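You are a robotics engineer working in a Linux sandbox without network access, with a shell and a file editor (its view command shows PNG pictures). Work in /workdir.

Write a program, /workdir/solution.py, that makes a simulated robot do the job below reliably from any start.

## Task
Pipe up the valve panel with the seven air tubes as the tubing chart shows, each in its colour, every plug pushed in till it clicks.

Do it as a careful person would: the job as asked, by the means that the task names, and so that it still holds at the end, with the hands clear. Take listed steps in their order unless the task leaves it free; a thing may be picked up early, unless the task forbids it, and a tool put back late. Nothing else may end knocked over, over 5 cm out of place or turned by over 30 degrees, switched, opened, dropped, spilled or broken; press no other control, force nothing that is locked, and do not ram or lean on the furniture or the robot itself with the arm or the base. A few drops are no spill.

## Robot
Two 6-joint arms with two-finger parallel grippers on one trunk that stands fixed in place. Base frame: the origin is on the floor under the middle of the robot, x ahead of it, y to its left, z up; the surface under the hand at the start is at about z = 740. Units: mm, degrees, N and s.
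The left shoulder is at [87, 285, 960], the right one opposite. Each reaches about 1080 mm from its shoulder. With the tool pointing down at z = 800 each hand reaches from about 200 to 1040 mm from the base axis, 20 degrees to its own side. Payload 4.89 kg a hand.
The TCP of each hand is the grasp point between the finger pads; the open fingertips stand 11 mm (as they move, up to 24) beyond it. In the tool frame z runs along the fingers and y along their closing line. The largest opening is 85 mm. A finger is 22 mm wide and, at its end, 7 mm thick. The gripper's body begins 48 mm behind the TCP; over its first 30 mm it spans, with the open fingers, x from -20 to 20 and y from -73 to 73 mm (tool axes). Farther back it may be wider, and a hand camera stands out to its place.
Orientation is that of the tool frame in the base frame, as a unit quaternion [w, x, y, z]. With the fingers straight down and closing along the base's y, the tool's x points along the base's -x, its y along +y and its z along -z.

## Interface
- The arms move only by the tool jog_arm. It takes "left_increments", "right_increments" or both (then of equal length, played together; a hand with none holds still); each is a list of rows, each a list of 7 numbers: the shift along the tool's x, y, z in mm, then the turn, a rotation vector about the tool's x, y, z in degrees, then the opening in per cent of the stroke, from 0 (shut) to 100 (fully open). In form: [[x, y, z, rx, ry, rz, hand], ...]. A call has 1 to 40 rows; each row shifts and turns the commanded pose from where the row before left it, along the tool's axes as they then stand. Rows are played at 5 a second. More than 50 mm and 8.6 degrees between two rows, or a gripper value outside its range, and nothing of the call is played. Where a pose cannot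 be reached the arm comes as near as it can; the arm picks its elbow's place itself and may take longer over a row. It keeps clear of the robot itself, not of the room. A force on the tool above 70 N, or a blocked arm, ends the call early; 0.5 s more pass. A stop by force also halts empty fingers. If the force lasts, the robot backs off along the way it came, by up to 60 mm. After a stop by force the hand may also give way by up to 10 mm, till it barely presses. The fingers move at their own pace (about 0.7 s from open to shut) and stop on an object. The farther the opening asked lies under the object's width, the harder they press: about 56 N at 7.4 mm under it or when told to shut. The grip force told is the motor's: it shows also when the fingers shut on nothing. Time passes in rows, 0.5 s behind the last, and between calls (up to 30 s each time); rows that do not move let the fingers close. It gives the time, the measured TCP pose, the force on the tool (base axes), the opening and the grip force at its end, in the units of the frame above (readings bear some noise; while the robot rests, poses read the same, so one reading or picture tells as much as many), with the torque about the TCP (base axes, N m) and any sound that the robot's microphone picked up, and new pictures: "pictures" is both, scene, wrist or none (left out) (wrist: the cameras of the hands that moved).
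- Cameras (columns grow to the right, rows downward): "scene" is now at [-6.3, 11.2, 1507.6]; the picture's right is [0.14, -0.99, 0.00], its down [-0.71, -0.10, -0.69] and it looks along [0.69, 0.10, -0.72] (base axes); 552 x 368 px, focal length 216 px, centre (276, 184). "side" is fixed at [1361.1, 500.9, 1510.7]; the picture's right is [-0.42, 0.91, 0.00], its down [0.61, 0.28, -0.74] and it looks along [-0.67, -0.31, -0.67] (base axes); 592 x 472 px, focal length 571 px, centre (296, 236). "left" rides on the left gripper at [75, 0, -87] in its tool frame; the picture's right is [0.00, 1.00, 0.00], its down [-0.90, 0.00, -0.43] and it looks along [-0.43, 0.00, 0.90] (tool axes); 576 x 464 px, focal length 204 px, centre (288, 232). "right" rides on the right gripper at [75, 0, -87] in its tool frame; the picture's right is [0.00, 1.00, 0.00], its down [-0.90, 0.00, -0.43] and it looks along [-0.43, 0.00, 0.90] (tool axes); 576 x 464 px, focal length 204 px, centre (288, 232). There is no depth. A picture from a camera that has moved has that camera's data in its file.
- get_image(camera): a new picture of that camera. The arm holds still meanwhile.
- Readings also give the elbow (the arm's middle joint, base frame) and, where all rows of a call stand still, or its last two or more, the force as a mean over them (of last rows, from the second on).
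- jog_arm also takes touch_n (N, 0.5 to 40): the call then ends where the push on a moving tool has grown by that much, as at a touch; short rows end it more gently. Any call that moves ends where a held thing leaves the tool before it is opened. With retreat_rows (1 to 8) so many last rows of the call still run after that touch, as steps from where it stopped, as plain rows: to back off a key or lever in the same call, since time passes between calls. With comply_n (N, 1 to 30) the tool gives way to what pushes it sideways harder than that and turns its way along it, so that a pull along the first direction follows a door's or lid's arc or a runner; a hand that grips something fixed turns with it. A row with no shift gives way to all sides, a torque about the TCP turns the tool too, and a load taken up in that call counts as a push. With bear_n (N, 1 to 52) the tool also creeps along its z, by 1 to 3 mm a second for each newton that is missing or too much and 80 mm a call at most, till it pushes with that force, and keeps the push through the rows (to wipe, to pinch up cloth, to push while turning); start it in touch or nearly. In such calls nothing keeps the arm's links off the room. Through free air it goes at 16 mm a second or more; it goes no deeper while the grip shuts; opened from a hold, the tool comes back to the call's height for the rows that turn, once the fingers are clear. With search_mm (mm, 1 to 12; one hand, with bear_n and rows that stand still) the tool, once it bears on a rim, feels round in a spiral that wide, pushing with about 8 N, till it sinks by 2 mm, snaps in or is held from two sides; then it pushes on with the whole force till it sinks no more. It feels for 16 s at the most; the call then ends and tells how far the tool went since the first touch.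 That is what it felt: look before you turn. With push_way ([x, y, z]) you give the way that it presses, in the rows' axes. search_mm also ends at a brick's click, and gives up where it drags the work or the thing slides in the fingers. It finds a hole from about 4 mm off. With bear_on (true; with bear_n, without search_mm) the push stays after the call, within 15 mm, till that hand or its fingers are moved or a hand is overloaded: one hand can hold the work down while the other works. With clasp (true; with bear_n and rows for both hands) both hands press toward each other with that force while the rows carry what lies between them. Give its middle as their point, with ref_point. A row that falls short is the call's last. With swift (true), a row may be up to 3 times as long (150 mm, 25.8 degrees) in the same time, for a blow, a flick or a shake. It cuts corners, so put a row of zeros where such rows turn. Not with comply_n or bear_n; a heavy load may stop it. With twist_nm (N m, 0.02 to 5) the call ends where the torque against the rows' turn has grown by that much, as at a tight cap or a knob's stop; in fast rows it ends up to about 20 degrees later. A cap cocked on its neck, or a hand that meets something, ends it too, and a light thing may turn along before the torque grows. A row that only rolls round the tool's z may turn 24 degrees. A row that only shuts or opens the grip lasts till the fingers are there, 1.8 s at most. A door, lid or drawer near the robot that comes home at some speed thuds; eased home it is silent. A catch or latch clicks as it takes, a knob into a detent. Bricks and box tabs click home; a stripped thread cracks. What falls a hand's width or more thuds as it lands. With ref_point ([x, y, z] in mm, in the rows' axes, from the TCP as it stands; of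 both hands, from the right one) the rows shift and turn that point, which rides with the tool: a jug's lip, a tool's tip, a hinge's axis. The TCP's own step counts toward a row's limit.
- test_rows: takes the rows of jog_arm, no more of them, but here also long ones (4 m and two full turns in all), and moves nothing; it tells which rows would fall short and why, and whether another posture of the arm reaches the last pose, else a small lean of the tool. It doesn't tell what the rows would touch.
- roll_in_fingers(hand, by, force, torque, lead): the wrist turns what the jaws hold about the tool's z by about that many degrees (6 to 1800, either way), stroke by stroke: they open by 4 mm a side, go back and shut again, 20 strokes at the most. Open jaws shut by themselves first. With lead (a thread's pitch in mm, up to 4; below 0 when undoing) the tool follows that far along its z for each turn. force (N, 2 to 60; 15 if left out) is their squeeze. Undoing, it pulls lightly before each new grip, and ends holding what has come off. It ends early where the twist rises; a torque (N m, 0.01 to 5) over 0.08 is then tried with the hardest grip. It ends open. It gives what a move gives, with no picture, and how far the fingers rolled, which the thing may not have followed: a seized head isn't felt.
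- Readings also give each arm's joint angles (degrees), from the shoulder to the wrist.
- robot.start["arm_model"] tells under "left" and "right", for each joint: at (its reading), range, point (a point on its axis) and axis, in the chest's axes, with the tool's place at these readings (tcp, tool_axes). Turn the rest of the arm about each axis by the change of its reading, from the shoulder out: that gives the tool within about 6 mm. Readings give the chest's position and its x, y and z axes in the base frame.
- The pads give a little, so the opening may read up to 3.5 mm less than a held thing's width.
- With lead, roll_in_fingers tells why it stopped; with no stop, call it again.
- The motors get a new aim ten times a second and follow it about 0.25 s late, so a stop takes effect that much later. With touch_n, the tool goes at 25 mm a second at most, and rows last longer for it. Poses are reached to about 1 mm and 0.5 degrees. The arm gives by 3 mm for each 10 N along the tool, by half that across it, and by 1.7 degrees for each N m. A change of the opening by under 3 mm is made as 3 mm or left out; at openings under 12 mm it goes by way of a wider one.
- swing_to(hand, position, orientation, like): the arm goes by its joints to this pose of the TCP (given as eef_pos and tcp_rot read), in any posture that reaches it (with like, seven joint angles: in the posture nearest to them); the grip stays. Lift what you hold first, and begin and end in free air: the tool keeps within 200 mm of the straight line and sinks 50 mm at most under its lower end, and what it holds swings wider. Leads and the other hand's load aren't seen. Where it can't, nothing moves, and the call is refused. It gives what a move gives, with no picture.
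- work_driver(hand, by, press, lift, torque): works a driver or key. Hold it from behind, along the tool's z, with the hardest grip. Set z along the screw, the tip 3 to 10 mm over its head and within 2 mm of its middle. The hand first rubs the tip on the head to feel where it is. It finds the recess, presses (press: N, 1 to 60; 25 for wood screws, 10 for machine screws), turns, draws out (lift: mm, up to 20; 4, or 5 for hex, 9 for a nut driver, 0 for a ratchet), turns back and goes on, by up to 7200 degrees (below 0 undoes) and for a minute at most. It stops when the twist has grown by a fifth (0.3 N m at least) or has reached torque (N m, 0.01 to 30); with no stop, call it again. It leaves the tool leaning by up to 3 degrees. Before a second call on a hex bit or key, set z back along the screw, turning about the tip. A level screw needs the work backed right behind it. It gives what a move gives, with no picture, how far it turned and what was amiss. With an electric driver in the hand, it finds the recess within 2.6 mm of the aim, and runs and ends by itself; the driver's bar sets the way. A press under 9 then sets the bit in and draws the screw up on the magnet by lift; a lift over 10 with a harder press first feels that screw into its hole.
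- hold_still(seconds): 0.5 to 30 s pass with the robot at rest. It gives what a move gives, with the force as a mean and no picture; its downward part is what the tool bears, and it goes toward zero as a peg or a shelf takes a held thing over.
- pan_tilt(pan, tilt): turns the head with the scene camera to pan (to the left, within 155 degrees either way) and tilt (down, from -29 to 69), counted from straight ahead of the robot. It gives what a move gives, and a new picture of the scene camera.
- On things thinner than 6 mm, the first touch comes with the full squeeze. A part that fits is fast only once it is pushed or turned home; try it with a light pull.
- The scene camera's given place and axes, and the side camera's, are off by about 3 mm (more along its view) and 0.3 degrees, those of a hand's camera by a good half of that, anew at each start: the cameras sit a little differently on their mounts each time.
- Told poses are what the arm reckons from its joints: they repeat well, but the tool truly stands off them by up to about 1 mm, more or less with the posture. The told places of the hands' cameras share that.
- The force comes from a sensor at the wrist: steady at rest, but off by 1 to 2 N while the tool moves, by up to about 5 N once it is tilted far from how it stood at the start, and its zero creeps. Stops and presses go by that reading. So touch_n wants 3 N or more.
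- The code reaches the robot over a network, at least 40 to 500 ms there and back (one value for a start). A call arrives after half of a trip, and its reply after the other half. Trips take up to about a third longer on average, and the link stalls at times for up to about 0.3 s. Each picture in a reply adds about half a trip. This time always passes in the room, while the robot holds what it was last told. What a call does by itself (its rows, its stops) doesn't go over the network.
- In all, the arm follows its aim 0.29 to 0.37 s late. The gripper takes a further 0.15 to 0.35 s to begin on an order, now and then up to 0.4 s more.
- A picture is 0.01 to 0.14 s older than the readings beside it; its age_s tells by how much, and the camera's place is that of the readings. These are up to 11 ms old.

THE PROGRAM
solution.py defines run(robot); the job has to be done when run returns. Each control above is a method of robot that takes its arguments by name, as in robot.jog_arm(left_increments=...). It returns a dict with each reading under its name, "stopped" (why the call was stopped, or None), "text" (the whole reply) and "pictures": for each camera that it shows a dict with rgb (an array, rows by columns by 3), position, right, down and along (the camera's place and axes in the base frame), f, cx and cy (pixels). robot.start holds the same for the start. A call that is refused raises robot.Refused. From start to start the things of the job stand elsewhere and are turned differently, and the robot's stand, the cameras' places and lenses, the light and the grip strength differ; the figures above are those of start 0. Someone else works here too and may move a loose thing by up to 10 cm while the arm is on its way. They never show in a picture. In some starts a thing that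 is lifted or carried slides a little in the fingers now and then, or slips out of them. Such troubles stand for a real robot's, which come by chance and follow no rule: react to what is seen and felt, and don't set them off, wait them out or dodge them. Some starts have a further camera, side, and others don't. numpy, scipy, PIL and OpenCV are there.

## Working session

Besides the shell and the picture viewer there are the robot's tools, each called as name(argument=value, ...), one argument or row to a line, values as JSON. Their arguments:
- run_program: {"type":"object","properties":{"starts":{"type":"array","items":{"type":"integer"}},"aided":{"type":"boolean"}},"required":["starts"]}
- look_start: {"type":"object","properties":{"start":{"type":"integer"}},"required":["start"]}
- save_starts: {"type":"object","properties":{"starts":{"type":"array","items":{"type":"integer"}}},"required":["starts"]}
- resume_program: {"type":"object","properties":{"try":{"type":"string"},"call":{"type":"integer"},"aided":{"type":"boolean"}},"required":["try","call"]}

Start 0 reads:
time: 0.0
left_eef_pos: [622.5, 394.0, 1033.9]
left_tcp_rot: [0.0, 0.001, 1.0, -0.001]
left_contact_force: [0.0, 0.0, 0.0]
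left_ft_torque: [0.0, 0.0, 0.0]
left_finger_gap: 85.3
left_gripper_force: 0.0
left_joint angles: [-11.2, 9.3, 0.0, 96.0, 105.3, 89.9, -11.3]
left_elbow: [129.0, 425.9, 1379.0]
right_eef_pos: [639.5, -228.2, 1023.1]
right_tcp_rot: [0.0, 0.0, 1.0, 0.001]
right_contact_force: [0.0, 0.0, 0.0]
right_ft_torque: [0.0, 0.0, 0.0]
right_finger_gap: 85.3
right_gripper_force: 0.0
right_joint angles: [5.6, 16.0, 0.0, 89.3, 105.3, 89.9, 5.6]
right_elbow: [176.2, -401.9, 1368.9]
chest position: [0.1, 0.1, 960.0]
chest axes: [[1.0, -0.0004, 0.0], [0.0004, 1.0, 0.0], [0.0, 0.0, 1.0]]
head pan, tilt: [7.9, 46.0]
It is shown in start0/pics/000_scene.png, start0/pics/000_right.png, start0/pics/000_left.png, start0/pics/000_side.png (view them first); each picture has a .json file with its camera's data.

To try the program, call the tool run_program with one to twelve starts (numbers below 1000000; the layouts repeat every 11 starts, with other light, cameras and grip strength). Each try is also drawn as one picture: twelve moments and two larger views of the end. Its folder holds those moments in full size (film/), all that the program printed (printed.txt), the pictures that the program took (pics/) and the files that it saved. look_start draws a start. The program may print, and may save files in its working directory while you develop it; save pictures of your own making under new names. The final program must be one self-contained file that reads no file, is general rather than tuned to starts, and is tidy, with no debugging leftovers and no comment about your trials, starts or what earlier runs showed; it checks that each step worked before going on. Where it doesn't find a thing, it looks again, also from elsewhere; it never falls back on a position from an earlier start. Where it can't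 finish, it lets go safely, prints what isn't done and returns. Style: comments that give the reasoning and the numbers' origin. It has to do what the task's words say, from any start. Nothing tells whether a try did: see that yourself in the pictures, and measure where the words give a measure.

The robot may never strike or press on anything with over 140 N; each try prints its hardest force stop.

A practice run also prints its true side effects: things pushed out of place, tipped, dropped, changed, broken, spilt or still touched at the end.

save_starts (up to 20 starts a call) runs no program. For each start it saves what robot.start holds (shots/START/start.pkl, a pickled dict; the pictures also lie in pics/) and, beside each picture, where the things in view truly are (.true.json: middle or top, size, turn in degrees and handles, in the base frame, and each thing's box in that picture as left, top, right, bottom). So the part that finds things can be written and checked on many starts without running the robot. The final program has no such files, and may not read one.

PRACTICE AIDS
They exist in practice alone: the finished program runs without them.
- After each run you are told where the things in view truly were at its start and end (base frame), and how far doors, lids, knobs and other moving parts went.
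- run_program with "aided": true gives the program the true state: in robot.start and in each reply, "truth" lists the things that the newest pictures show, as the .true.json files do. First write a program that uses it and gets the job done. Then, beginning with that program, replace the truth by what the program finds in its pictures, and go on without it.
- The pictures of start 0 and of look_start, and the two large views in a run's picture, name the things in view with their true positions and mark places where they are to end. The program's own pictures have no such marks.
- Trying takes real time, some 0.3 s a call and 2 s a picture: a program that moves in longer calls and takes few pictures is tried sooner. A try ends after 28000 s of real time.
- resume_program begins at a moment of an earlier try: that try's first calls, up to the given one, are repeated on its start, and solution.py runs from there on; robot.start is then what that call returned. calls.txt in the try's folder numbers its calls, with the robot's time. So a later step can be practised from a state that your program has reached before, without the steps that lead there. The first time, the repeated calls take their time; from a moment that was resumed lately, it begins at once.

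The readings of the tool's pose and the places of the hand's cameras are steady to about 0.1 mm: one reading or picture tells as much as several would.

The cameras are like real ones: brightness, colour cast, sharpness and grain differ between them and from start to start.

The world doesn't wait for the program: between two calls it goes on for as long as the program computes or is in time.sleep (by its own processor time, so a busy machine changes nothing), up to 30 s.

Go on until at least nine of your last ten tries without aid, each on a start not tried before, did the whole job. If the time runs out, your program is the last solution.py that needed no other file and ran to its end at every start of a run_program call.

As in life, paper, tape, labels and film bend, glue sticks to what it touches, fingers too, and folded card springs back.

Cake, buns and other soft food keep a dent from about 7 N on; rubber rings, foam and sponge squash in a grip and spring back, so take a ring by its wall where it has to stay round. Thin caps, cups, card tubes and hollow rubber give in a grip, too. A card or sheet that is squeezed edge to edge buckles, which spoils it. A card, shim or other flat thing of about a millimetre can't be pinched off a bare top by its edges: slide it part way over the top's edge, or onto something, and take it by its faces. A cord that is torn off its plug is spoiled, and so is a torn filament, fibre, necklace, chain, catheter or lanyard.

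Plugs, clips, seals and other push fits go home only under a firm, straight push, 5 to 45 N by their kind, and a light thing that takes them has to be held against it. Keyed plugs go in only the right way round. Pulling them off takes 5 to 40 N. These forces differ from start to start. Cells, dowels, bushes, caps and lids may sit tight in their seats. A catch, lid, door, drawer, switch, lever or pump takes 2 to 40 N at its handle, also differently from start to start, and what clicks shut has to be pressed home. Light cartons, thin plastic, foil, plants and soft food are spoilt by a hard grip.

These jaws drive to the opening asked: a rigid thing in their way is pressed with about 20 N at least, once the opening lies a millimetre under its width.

```bash
cd /workdir; ls -laR . | head -50; for f in start0/pics/*.json; do echo $f; cat $f; echo; done; nproc; free -g; python3 -c "import numpy, scipy, cv2, PIL; print(numpy.__version__, scipy.__version__, cv2.__version__, PIL.__version__)"; python3 --version; pip list 2>/dev/null
```

```text
.:
total 16
drwxr-xr-x  4 agent agent 4096 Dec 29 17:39 .
drwxr-xr-x 22 root  root  4096 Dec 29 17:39 ..
drwxr-xr-x  2 agent agent 4096 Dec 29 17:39 pics
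drwxr-xr-x  3 agent agent 4096 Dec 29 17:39 start0

./pics:
total 8
drwxr-xr-x 2 agent agent 4096 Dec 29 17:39 .
drwxr-xr-x 4 agent agent 4096 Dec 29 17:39 ..

./start0:
total 12
drwxr-xr-x 3 agent agent 4096 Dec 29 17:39 .
drwxr-xr-x 4 agent agent 4096 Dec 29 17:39 ..
drwxr-xr-x 2 agent agent 4096 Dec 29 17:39 pics

./start0/pics:
total 1468
drwxr-xr-x 2 agent agent   4096 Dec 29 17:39 .
drwxr-xr-x 3 agent agent   4096 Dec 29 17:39 ..
-rw-r--r-- 1 agent agent    191 Jan  1  1970 000_left.json
-rw-r--r-- 1 agent agent 343652 Jan  1  1970 000_left.png
-rw-r--r-- 1 agent agent    195 Jan  1  1970 000_right.json
-rw-r--r-- 1 agent agent 357694 Jan  1  1970 000_right.png
-rw-r--r-- 1 agent agent    194 Jan  1  1970 000_scene.json
-rw-r--r-- 1 agent agent 315769 Jan  1  1970 000_scene.png
-rw-r--r-- 1 agent agent    197 Jan  1  1970 000_side.json
-rw-r--r-- 1 agent agent 451940 Jan  1  1970 000_side.png
start0/pics/000_left.json
{"position": [547.2, 393.9, 1121.1], "right": [-0.0, 1.0, 0.0006], "down": [0.9028, -0.0003, 0.4301], "along": [0.4301, 0.0006, -0.9028], "f": 204.5, "cx": 288.0, "cy": 232.0, "age_s": 0.031}
start0/pics/000_right.json
{"position": [563.8, -228.8, 1111.2], "right": [-0.0012, 1.0, 0.0037], "down": [0.9029, -0.0004, 0.4299], "along": [0.4299, 0.0038, -0.9029], "f": 204.5, "cx": 288.0, "cy": 232.0, "age_s": 0.035}
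start0/pics/000_scene.json
{"position": [-6.3, 11.2, 1507.6], "right": [0.1377, -0.9905, 0.0], "down": [-0.7129, -0.0991, -0.6942], "along": [0.6876, 0.0956, -0.7198], "f": 215.5, "cx": 276.0, "cy": 184.0, "age_s": 0.024}
start0/pics/000_side.json
{"position": [1361.1, 500.9, 1510.7], "right": [-0.4194, 0.9078, 0.0], "down": [0.6112, 0.2824, -0.7394], "along": [-0.6712, -0.3101, -0.6733], "f": 570.8, "cx": 296.0, "cy": 236.0, "age_s": 0.047}
2
               total        used        free      shared  buff/cache   available
Mem:               3           0           3           0           0           3
Swap:              0           0           0
2.3.5 1.16.1 4.12.0 12.3.0
Python 3.13.15
```

View /workdir/start0/pics/000_scene.png

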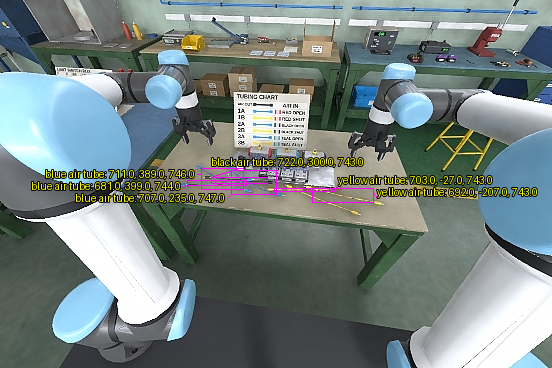

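View /workdir/start0/pics/000_right.png

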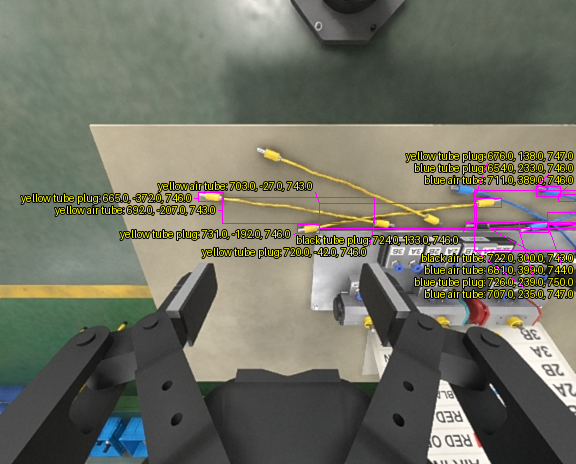

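View /workdir/start0/pics/000_left.png

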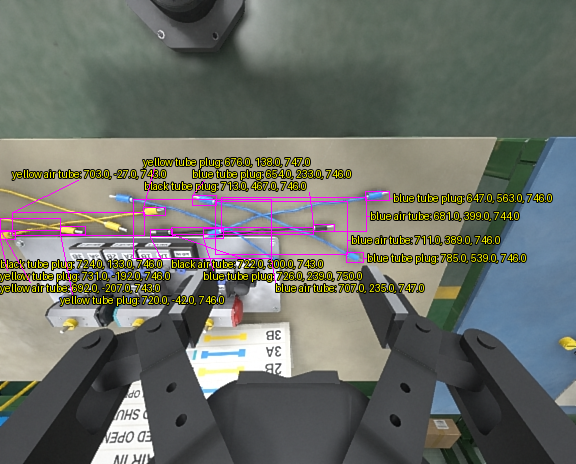

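View /workdir/start0/pics/000_side.png

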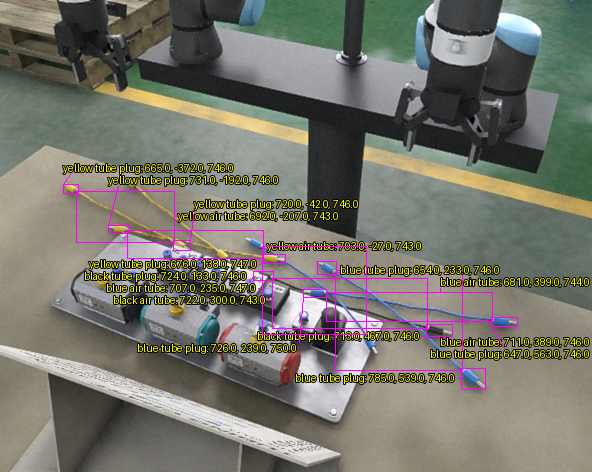

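save_starts(
  starts=[0,1,2,3,4,5,6,7,8,9,10],
)

```text
shots/0: start.pkl, pics/000_scene.true.json, pics/000_right.true.json, pics/000_left.true.json, pics/000_side.true.json
shots/1: start.pkl, pics/000_scene.true.json, pics/000_right.true.json, pics/000_left.true.json, pics/000_side.true.json
shots/2: start.pkl, pics/000_scene.true.json, pics/000_right.true.json, pics/000_left.true.json, pics/000_side.true.json
shots/3: start.pkl, pics/000_scene.true.json, pics/000_right.true.json, pics/000_left.true.json, pics/000_side.true.json
shots/4: start.pkl, pics/000_scene.true.json, pics/000_right.true.json, pics/000_left.true.json, pics/000_side.true.json
shots/5: start.pkl, pics/000_scene.true.json, pics/000_right.true.json, pics/000_left.true.json, pics/000_side.true.json
shots/6: start.pkl, pics/000_scene.true.json, pics/000_right.true.json, pics/000_left.true.json, pics/000_side.true.json
shots/7: start.pkl, pics/000_scene.true.json, pics/000_right.true.json, pics/000_left.true.json, pics/000_side.true.json
shots/8: start.pkl, pics/000_scene.true.json, pics/000_right.true.json, pics/000_left.true.json, pics/000_side.true.json
shots/9: start.pkl, pics/000_scene.true.json, pics/000_right.true.json, pics/000_left.true.json, pics/000_side.true.json
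shots/10: start.pkl, pics/000_scene.true.json, pics/000_right.true.json, pics/000_left.true.json, pics/000_side.true.json
```

```bash
cd /workdir; ls -R shots/0; for f in shots/0/pics/*.true.json; do echo $f; cat $f; echo; done; python3 -c "
import pickle
s=pickle.load(open('shots/0/start.pkl','rb'))
for k,v in s.items():
    if k=='pictures':
        for c,p in v.items(): print(c,{a:(b if a!='rgb' else b.shape) for a,b in p.items()})
    else: print(k,':',v)
"
```

```text
shots/0:
pics
start.pkl

shots/0/pics:
000_left.json
000_left.png
000_left.true.json
000_right.json
000_right.png
000_right.true.json
000_scene.json
000_scene.png
000_scene.true.json
000_side.json
000_side.png
000_side.true.json
shots/0/pics/000_left.true.json
{"time_s": 0.0, "things": [{"name": "black air tube", "centre": [722.0, 300.0, 743.0], "corners": [[724.0, 154.0, 746.0], [724.0, 154.0, 746.0], [715.0, 446.0, 746.0], [715.0, 446.0, 746.0]], "top_z": 747.0, "box": [171, 227, 313, 234]}, {"name": "black tube plug", "centre": [713.0, 467.0, 746.0], "size": [13.0, 13.0, 38.0], "yaw": 160.0, "tilt": 90, "foot_top_z": [740.0, 753.0], "box": [313, 224, 334, 231]}, {"name": "black tube plug", "centre": [724.0, 133.0, 746.0], "size": [13.0, 13.0, 38.0], "yaw": -57.0, "tilt": 90, "foot_top_z": [740.0, 753.0], "box": [150, 229, 172, 236]}, {"name": "blue air tube", "centre": [711.0, 389.0, 746.0], "corners": [[660.0, 253.0, 746.0], [776.0, 520.0, 746.0], [776.0, 520.0, 746.0], [660.0, 253.0, 746.0]], "top_z": 749.0, "box": [215, 201, 347, 254]}, {"name": "blue tube plug", "centre": [785.0, 539.0, 746.0], "size": [13.0, 13.0, 38.0], "yaw": 154.0, "tilt": 90, "foot_top_z": [737.0, 755.0], "box": [346, 252, 363, 262]}, {"name": "blue tube plug", "centre": [654.0, 233.0, 746.0], "size": [13.0, 13.0, 38.0],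 "yaw": -16.0, "tilt": 90, "foot_top_z": [737.0, 755.0], "box": [192, 195, 216, 205]}, {"name": "yellow air tube", "centre": [703.0, -27.0, 743.0], "corners": [[727.0, -171.0, 746.0], [727.0, -171.0, 746.0], [680.0, 117.0, 746.0], [680.0, 117.0, 746.0]], "top_z": 747.0, "box": [12, 212, 144, 235]}, {"name": "yellow tube plug", "centre": [676.0, 138.0, 747.0], "size": [13.0, 13.0, 38.0], "yaw": -175.0, "tilt": 92, "foot_top_z": [738.0, 757.0], "box": [143, 207, 165, 215]}, {"name": "yellow tube plug", "centre": [731.0, -192.0, 746.0], "size": [13.0, 13.0, 38.0], "yaw": 10.0, "tilt": 90, "foot_top_z": [738.0, 755.0], "box": [0, 231, 15, 239]}, {"name": "blue air tube", "centre": [681.0, 399.0, 744.0], "corners": [[719.0, 259.0, 751.0], [719.0, 259.0, 751.0], [652.0, 542.0, 746.0], [652.0, 542.0, 746.0]], "top_z": 751.0, "box": [221, 197, 366, 231]}, {"name": "blue tube plug", "centre": [647.0, 563.0, 746.0], "size": [13.0, 13.0, 38.0], "yaw": 3.0, "tilt": 90, "foot_top_z": [740.0, 753.0], "box": [365, 191, 389, 200]}, {"name": "blue tube plug", "centre": [726.0, 239.0, 750.0], "size": [13.0, 13.0, 38.0], "yaw": -57.0, "tilt": 89, "foot_top_z": [743.0, 757.0], "box": [203, 228, 223, 238]}, {"name": "yellow air tube", "centre": [692.0, -207.0, 743.0], "corners": [[669.0, -351.0, 746.0], [716.0, -63.0, 747.0], [716.0, -63.0, 747.0], [669.0, -351.0, 746.0]], "top_z": 747.0, "box": [0, 218, 60, 230]}, {"name": "yellow tube plug", "centre": [720.0, -42.0, 746.0], "size": [13.0, 13.0, 38.0], "yaw": -101.0, "tilt": 89, "foot_top_z": [740.0, 753.0], "box": [60, 226, 85, 234]}, {"name": "yellow tube plug", "centre": [665.0, -372.0, 746.0], "size": [13.0, 13.0, 38.0], "yaw": -162.0, "tilt": 90, "foot_top_z": [740.0, 753.0]}, {"name": "blue air tube", "centre": [707.0, 235.0, 747.0],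 "corners": [[656.0, 99.0, 746.0], [781.0, 358.0, 754.0], [781.0, 358.0, 754.0], [656.0, 99.0, 746.0]], "top_z": 754.0, "box": [133, 199, 271, 258]}]}
shots/0/pics/000_right.true.json
{"time_s": 0.0, "things": [{"name": "black air tube", "centre": [722.0, 300.0, 743.0], "corners": [[724.0, 154.0, 746.0], [724.0, 154.0, 746.0], [715.0, 446.0, 746.0], [715.0, 446.0, 746.0]], "top_z": 747.0, "box": [489, 222, 576, 228]}, {"name": "black tube plug", "centre": [713.0, 467.0, 746.0], "size": [13.0, 13.0, 38.0], "yaw": 160.0, "tilt": 90, "foot_top_z": [740.0, 753.0]}, {"name": "black tube plug", "centre": [724.0, 133.0, 746.0], "size": [13.0, 13.0, 38.0], "yaw": -57.0, "tilt": 90, "foot_top_z": [740.0, 753.0], "box": [465, 222, 489, 229]}, {"name": "blue air tube", "centre": [711.0, 389.0, 746.0], "corners": [[660.0, 253.0, 746.0], [776.0, 520.0, 746.0], [776.0, 520.0, 746.0], [660.0, 253.0, 746.0]], "top_z": 749.0, "box": [558, 194, 576, 201]}, {"name": "blue tube plug", "centre": [785.0, 539.0, 746.0], "size": [13.0, 13.0, 38.0], "yaw": 154.0, "tilt": 90, "foot_top_z": [737.0, 755.0]}, {"name": "blue tube plug", "centre": [654.0, 233.0, 746.0], "size": [13.0, 13.0, 38.0], "yaw": -16.0, "tilt": 90, "foot_top_z": [737.0, 755.0], "box": [536, 186, 560, 196]}, {"name": "yellow air tube", "centre": [703.0, -27.0, 743.0], "corners": [[727.0, -171.0, 746.0], [727.0, -171.0, 746.0], [680.0, 117.0, 746.0], [680.0, 117.0, 746.0]], "top_z": 747.0, "box": [319, 203, 476, 228]}, {"name": "yellow tube plug", "centre": [676.0, 138.0, 747.0], "size": [13.0, 13.0, 38.0], "yaw": -175.0, "tilt": 92, "foot_top_z": [738.0, 757.0], "box": [474, 198, 501, 207]}, {"name": "yellow tube plug", "centre": [731.0, -192.0, 746.0], "size": [13.0, 13.0, 38.0], "yaw": 10.0, "tilt": 90, "foot_top_z": [738.0,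 755.0], "box": [297, 224, 319, 233]}, {"name": "blue air tube", "centre": [681.0, 399.0, 744.0], "corners": [[719.0, 259.0, 751.0], [719.0, 259.0, 751.0], [652.0, 542.0, 746.0], [652.0, 542.0, 746.0]], "top_z": 751.0, "box": [547, 212, 576, 224]}, {"name": "blue tube plug", "centre": [647.0, 563.0, 746.0], "size": [13.0, 13.0, 38.0], "yaw": 3.0, "tilt": 90, "foot_top_z": [740.0, 753.0]}, {"name": "blue tube plug", "centre": [726.0, 239.0, 750.0], "size": [13.0, 13.0, 38.0], "yaw": -57.0, "tilt": 89, "foot_top_z": [743.0, 757.0], "box": [519, 221, 548, 232]}, {"name": "yellow air tube", "centre": [692.0, -207.0, 743.0], "corners": [[669.0, -351.0, 746.0], [716.0, -63.0, 747.0], [716.0, -63.0, 747.0], [669.0, -351.0, 746.0]], "top_z": 747.0, "box": [222, 197, 374, 223]}, {"name": "yellow tube plug", "centre": [720.0, -42.0, 746.0], "size": [13.0, 13.0, 38.0], "yaw": -101.0, "tilt": 89, "foot_top_z": [740.0, 753.0], "box": [373, 219, 395, 228]}, {"name": "yellow tube plug", "centre": [665.0, -372.0, 746.0], "size": [13.0, 13.0, 38.0], "yaw": -162.0, "tilt": 90, "foot_top_z": [740.0, 753.0], "box": [198, 192, 223, 201]}, {"name": "blue air tube", "centre": [707.0, 235.0, 747.0], "corners": [[656.0, 99.0, 746.0], [781.0, 358.0, 754.0], [781.0, 358.0, 754.0], [656.0, 99.0, 746.0]], "top_z": 754.0, "box": [474, 190, 576, 250]}]}
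shots/0/pics/000_scene.true.json
{"time_s": 0.0, "things": [{"name": "black air tube", "centre": [722.0, 300.0, 743.0], "corners": [[724.0, 154.0, 746.0], [724.0, 154.0, 746.0], [715.0, 446.0, 746.0], [715.0, 446.0, 746.0]], "top_z": 747.0, "box": [211, 177, 267, 183]}, {"name": "black tube plug", "centre": [713.0, 467.0, 746.0], "size": [13.0, 13.0, 38.0], "yaw": 160.0, "tilt": 90, "foot_top_z": [740.0, 753.0]}, {"name": "black tube plug", "centre": [724.0, 133.0, 746.0], "size": [13.0, 13.0, 38.0], "yaw": -57.0, "tilt": 90, "foot_top_z": [740.0, 753.0]}, {"name": "blue air tube", "centre": [711.0, 389.0, 746.0], "corners": [[660.0, 253.0, 746.0], [776.0, 520.0, 746.0], [776.0, 520.0, 746.0], [660.0, 253.0, 746.0]], "top_z": 749.0, "box": [201, 168, 243, 189]}, {"name": "blue tube plug", "centre": [785.0, 539.0, 746.0], "size": [13.0, 13.0, 38.0], "yaw": 154.0, "tilt": 90, "foot_top_z": [737.0, 755.0]}, {"name": "blue tube plug", "centre": [654.0, 233.0, 746.0], "size": [13.0, 13.0, 38.0], "yaw": -16.0, "tilt": 90, "foot_top_z": [737.0, 755.0]}, {"name": "yellow air tube", "centre": [703.0, -27.0, 743.0], "corners": [[727.0, -171.0, 746.0], [727.0, -171.0, 746.0], [680.0, 117.0, 746.0], [680.0, 117.0, 746.0]], "top_z": 747.0, "box": [274, 188, 334, 191]}, {"name": "yellow tube plug", "centre": [676.0, 138.0, 747.0], "size": [13.0, 13.0, 38.0], "yaw": -175.0, "tilt": 92, "foot_top_z": [738.0, 757.0]}, {"name": "yellow tube plug", "centre": [731.0, -192.0, 746.0], "size": [13.0, 13.0, 38.0], "yaw": 10.0, "tilt": 90, "foot_top_z": [738.0, 755.0]}, {"name": "blue air tube", "centre": [681.0, 399.0, 744.0], "corners": [[719.0, 259.0, 751.0], [719.0, 259.0, 751.0], [652.0, 542.0, 746.0], [652.0, 542.0, 746.0]], "top_z": 751.0, "box": [187, 180, 246, 185]}, {"name": "blue tube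 plug", "centre": [647.0, 563.0, 746.0], "size": [13.0, 13.0, 38.0], "yaw": 3.0, "tilt": 90, "foot_top_z": [740.0, 753.0]}, {"name": "blue tube plug", "centre": [726.0, 239.0, 750.0], "size": [13.0, 13.0, 38.0], "yaw": -57.0, "tilt": 89, "foot_top_z": [743.0, 757.0]}, {"name": "yellow air tube", "centre": [692.0, -207.0, 743.0], "corners": [[669.0, -351.0, 746.0], [716.0, -63.0, 747.0], [716.0, -63.0, 747.0], [669.0, -351.0, 746.0]], "top_z": 747.0, "box": [312, 188, 373, 202]}, {"name": "yellow tube plug", "centre": [720.0, -42.0, 746.0], "size": [13.0, 13.0, 38.0], "yaw": -101.0, "tilt": 89, "foot_top_z": [740.0, 753.0]}, {"name": "yellow tube plug", "centre": [665.0, -372.0, 746.0], "size": [13.0, 13.0, 38.0], "yaw": -162.0, "tilt": 90, "foot_top_z": [740.0, 753.0]}, {"name": "blue air tube", "centre": [707.0, 235.0, 747.0], "corners": [[656.0, 99.0, 746.0], [781.0, 358.0, 754.0], [781.0, 358.0, 754.0], [656.0, 99.0, 746.0]], "top_z": 754.0, "box": [231, 170, 276, 194]}]}
shots/0/pics/000_side.true.json
{"time_s": 0.0, "things": [{"name": "black air tube", "centre": [722.0, 300.0, 743.0], "corners": [[724.0, 154.0, 746.0], [724.0, 154.0, 746.0], [715.0, 446.0, 746.0], [715.0, 446.0, 746.0]], "top_z": 747.0, "box": [272, 278, 427, 328]}, {"name": "black tube plug", "centre": [713.0, 467.0, 746.0], "size": [13.0, 13.0, 38.0], "yaw": 160.0, "tilt": 90, "foot_top_z": [740.0, 753.0], "box": [426, 324, 452, 336]}, {"name": "black tube plug", "centre": [724.0, 133.0, 746.0], "size": [13.0, 13.0, 38.0], "yaw": -57.0, "tilt": 90, "foot_top_z": [740.0, 753.0], "box": [253, 271, 273, 280]}, {"name": "blue air tube", "centre": [711.0, 389.0, 746.0], "corners": [[660.0, 253.0, 746.0], [776.0, 520.0, 746.0], [776.0, 520.0, 746.0], [660.0, 253.0, 746.0]], "top_z": 749.0, "box": [335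, 272, 462, 370]}, {"name": "blue tube plug", "centre": [785.0, 539.0, 746.0], "size": [13.0, 13.0, 38.0], "yaw": 154.0, "tilt": 90, "foot_top_z": [737.0, 755.0], "box": [461, 368, 485, 389]}, {"name": "blue tube plug", "centre": [654.0, 233.0, 746.0], "size": [13.0, 13.0, 38.0], "yaw": -16.0, "tilt": 90, "foot_top_z": [737.0, 755.0], "box": [317, 261, 336, 274]}, {"name": "yellow air tube", "centre": [703.0, -27.0, 743.0], "corners": [[727.0, -171.0, 746.0], [727.0, -171.0, 746.0], [680.0, 117.0, 746.0], [680.0, 117.0, 746.0]], "top_z": 747.0, "box": [127, 230, 263, 258]}, {"name": "yellow tube plug", "centre": [676.0, 138.0, 747.0], "size": [13.0, 13.0, 38.0], "yaw": -175.0, "tilt": 92, "foot_top_z": [738.0, 757.0], "box": [263, 254, 285, 263]}, {"name": "yellow tube plug", "centre": [731.0, -192.0, 746.0], "size": [13.0, 13.0, 38.0], "yaw": 10.0, "tilt": 90, "foot_top_z": [738.0, 755.0], "box": [108, 225, 129, 233]}, {"name": "blue air tube", "centre": [681.0, 399.0, 744.0], "corners": [[719.0, 259.0, 751.0], [719.0, 259.0, 751.0], [652.0, 542.0, 746.0], [652.0, 542.0, 746.0]], "top_z": 751.0, "box": [326, 292, 492, 321]}, {"name": "blue tube plug", "centre": [647.0, 563.0, 746.0], "size": [13.0, 13.0, 38.0], "yaw": 3.0, "tilt": 90, "foot_top_z": [740.0, 753.0], "box": [491, 317, 517, 326]}, {"name": "blue tube plug", "centre": [726.0, 239.0, 750.0], "size": [13.0, 13.0, 38.0], "yaw": -57.0, "tilt": 89, "foot_top_z": [743.0, 757.0], "box": [303, 289, 326, 297]}, {"name": "yellow air tube", "centre": [692.0, -207.0, 743.0], "corners": [[669.0, -351.0, 746.0], [716.0, -63.0, 747.0], [716.0, -63.0, 747.0], [669.0, -351.0, 746.0]], "top_z": 747.0, "box": [76, 191, 174, 242]}, {"name": "yellow tube plug", "centre": [720.0, -42.0, 746.0], "size": [13.0, 13.0, 38.0], "yaw":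 -101.0, "tilt": 89, "foot_top_z": [740.0, 753.0], "box": [173, 240, 190, 250]}, {"name": "yellow tube plug", "centre": [665.0, -372.0, 746.0], "size": [13.0, 13.0, 38.0], "yaw": -162.0, "tilt": 90, "foot_top_z": [740.0, 753.0], "box": [63, 184, 78, 193]}, {"name": "blue air tube", "centre": [707.0, 235.0, 747.0], "corners": [[656.0, 99.0, 746.0], [781.0, 358.0, 754.0], [781.0, 358.0, 754.0], [656.0, 99.0, 746.0]], "top_z": 754.0, "box": [262, 246, 366, 334]}]}
stopped : None
text : time: 0.0
left_eef_pos: [622.5, 394.0, 1033.9]
left_tcp_rot: [0.0, 0.001, 1.0, -0.001]
left_contact_force: [0.0, 0.0, 0.0]
left_ft_torque: [0.0, 0.0, 0.0]
left_finger_gap: 85.3
left_gripper_force: 0.0
left_joint angles: [-11.2, 9.3, 0.0, 96.0, 105.3, 89.9, -11.3]
left_elbow: [129.0, 425.9, 1379.0]
right_eef_pos: [639.5, -228.2, 1023.1]
right_tcp_rot: [0.0, 0.0, 1.0, 0.001]
right_contact_force: [0.0, 0.0, 0.0]
right_ft_torque: [0.0, 0.0, 0.0]
right_finger_gap: 85.3
right_gripper_force: 0.0
right_joint angles: [5.6, 16.0, 0.0, 89.3, 105.3, 89.9, 5.6]
right_elbow: [176.2, -401.9, 1368.9]
chest position: [0.1, 0.1, 960.0]
chest axes: [[1.0, -0.0004, 0.0], [0.0004, 1.0, 0.0], [0.0, 0.0, 1.0]]
head pan, tilt: [7.9, 46.0]
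time : 0.0
left_eef_pos : [622.5, 394.0, 1033.9]
left_tcp_rot : [0.0, 0.001, 1.0, -0.001]
left_contact_force : [0.0, 0.0, 0.0]
left_ft_torque : [0.0, 0.0, 0.0]
left_finger_gap : 85.3
left_gripper_force : 0.0
left_joint angles : [-11.2, 9.3, 0.0, 96.0, 105.3, 89.9, -11.3]
left_elbow : [129.0, 425.9, 1379.0]
right_eef_pos : [639.5, -228.2, 1023.1]
right_tcp_rot : [0.0, 0.0, 1.0, 0.001]
right_contact_force : [0.0, 0.0, 0.0]
right_ft_torque : [0.0, 0.0, 0.0]
right_finger_gap : 85.3
right_gripper_force : 0.0
right_joint angles : [5.6, 16.0, 0.0, 89.3, 105.3, 89.9, 5.6]
right_elbow : [176.2, -401.9, 1368.9]
chest position : [0.1, 0.1, 960.0]
chest axes : [[1.0, -0.0004, 0.0], [0.0004, 1.0, 0.0], [0.0, 0.0, 1.0]]
head pan, tilt : [7.9, 46.0]
scene {'position': array([  -6.3,   11.2, 1507.6]), 'right': array([ 0.1377, -0.9905,  0.    ]), 'down': array([-0.7129, -0.0991, -0.6942]), 'along': array([ 0.6876,  0.0956, -0.7198]), 'f': 215.5, 'cx': 276.0, 'cy': 184.0, 'age_s': 0.024, 'rgb': (368, 552, 3)}
right {'position': array([ 563.8, -228.8, 1111.2]), 'right': array([-0.0012,  1.    ,  0.0037]), 'down': array([ 9.029e-01, -4.000e-04,  4.299e-01]), 'along': array([ 0.4299,  0.0038, -0.9029]), 'f': 204.5, 'cx': 288.0, 'cy': 232.0, 'age_s': 0.035, 'rgb': (464, 576, 3)}
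left {'position': array([ 547.2,  393.9, 1121.1]), 'right': array([-0.e+00,  1.e+00,  6.e-04]), 'down': array([ 9.028e-01, -3.000e-04,  4.301e-01]), 'along': array([ 4.301e-01,  6.000e-04, -9.028e-01]), 'f': 204.5, 'cx': 288.0, 'cy': 232.0, 'age_s': 0.031, 'rgb': (464, 576, 3)}
side {'position': array([1361.1,  500.9, 1510.7]), 'right': array([-0.4194,  0.9078,  0.    ]), 'down': array([ 0.6112,  0.2824, -0.7394]), 'along': array([-0.6712, -0.3101, -0.6733]), 'f': 570.8, 'cx': 296.0, 'cy': 236.0, 'age_s': 0.047, 'rgb': (472, 592, 3)}
arm_model : {'left': {'at': [-11.19, 9.28, 0.0, 96.04, 105.35, 89.94, -11.26], 'range': [[-170.0, 170.0], [-95.0, 112.0], [0.0, 0.0], [2.0, 164.0], [-66.0, 273.0], [-170.0, 170.0], [-175.0, 175.0]], 'point': [[60.0, 420.0, 0.0], [86.8, 284.6, 0.0], [86.8, 284.6, 0.0], [128.6, 426.4, 419.4], [499.5, 499.8, 315.9], [524.1, 375.2, 315.9], [622.3, 394.6, 215.9]], 'axis': [[0.0, 0.0, -1.0], [-0.1941, 0.981, 0.0], [0.0, 0.0, 0.0], [-0.1941, 0.981, 0.0], [0.1941, -0.981, 0.0], [0.981, 0.1941, 0.0005], [-0.0007, 0.001, 1.0]], 'slides': [False, False, False, False, False, False, False], 'tcp': [622.4, 394.4, 73.9], 'tool_axes': [[-1.0, 0.0012, -0.0007], [0.0012, 1.0, -0.001], [0.0007, -0.001, -1.0]]}, 'right': {'at': [5.63, 16.01, 0.0, 89.29, 105.34, 89.9, 5.63], 'range': [[-170.0, 170.0], [-95.0, 112.0], [0.0, 0.0], [2.0, 164.0], [-66.0, 273.0], [-170.0, 170.0], [-175.0, 175.0]], 'point': [[60.0, -420.0, 0.0], [46.5, -282.7, 0.0], [46.5, -282.7, 0.0], [176.0, -401.5, 408.5], [552.3, -364.5, 305.1], [539.8, -238.1, 305.1], [639.4, -228.1, 205.1]], 'axis': [[0.0, 0.0, 1.0], [-0.098, 0.9952, 0.0], [0.0, 0.0, 0.0], [-0.098, 0.9952, 0.0], [0.098, -0.9952, 0.0], [-0.9952, -0.098, -0.0007], [0.0005, 0.0018, -1.0]], 'slides': [False, False, False, False, False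, False, False], 'tcp': [639.5, -227.8, 63.1], 'tool_axes': [[-1.0, 0.0001, -0.0005], [0.0001, 1.0, 0.0018], [0.0005, 0.0018, -1.0]]}}
```

```bash
cd /workdir; mkdir -p v; cat > mont.py <<'E'
import sys, numpy as np
from PIL import Image
def mont(files, cols, out, scale=1, crop=None):
    ims=[Image.open(f).convert('RGB') if isinstance(f,str) else Image.fromarray(f) for f in files]
    if crop: ims=[i.crop(crop) for i in ims]
    ims=[i.resize((int(i.width*scale),int(i.height*scale)),Image.BICUBIC) for i in ims]
    w=max(i.width for i in ims);h=max(i.height for i in ims)
    rows=(len(ims)+cols-1)//cols
    M=Image.new('RGB',(w*cols,h*rows))
    for k,i in enumerate(ims): M.paste(i,((k%cols)*w,(k//cols)*h))
    M.save(out)
E
python3 -c "
from mont import *
mont([f'shots/{i}/pics/000_scene.png' for i in range(11)],3,'v/a.png',2.4,(160,70,400,240))
mont([f'shots/{i}/pics/000_side.png' for i in range(11)],3,'v/b.png',1)
mont([f'shots/0/pics/000_side.png'],1,'v/c.png',3,(30,150,540,460))
"
```

```text
(no output)
```

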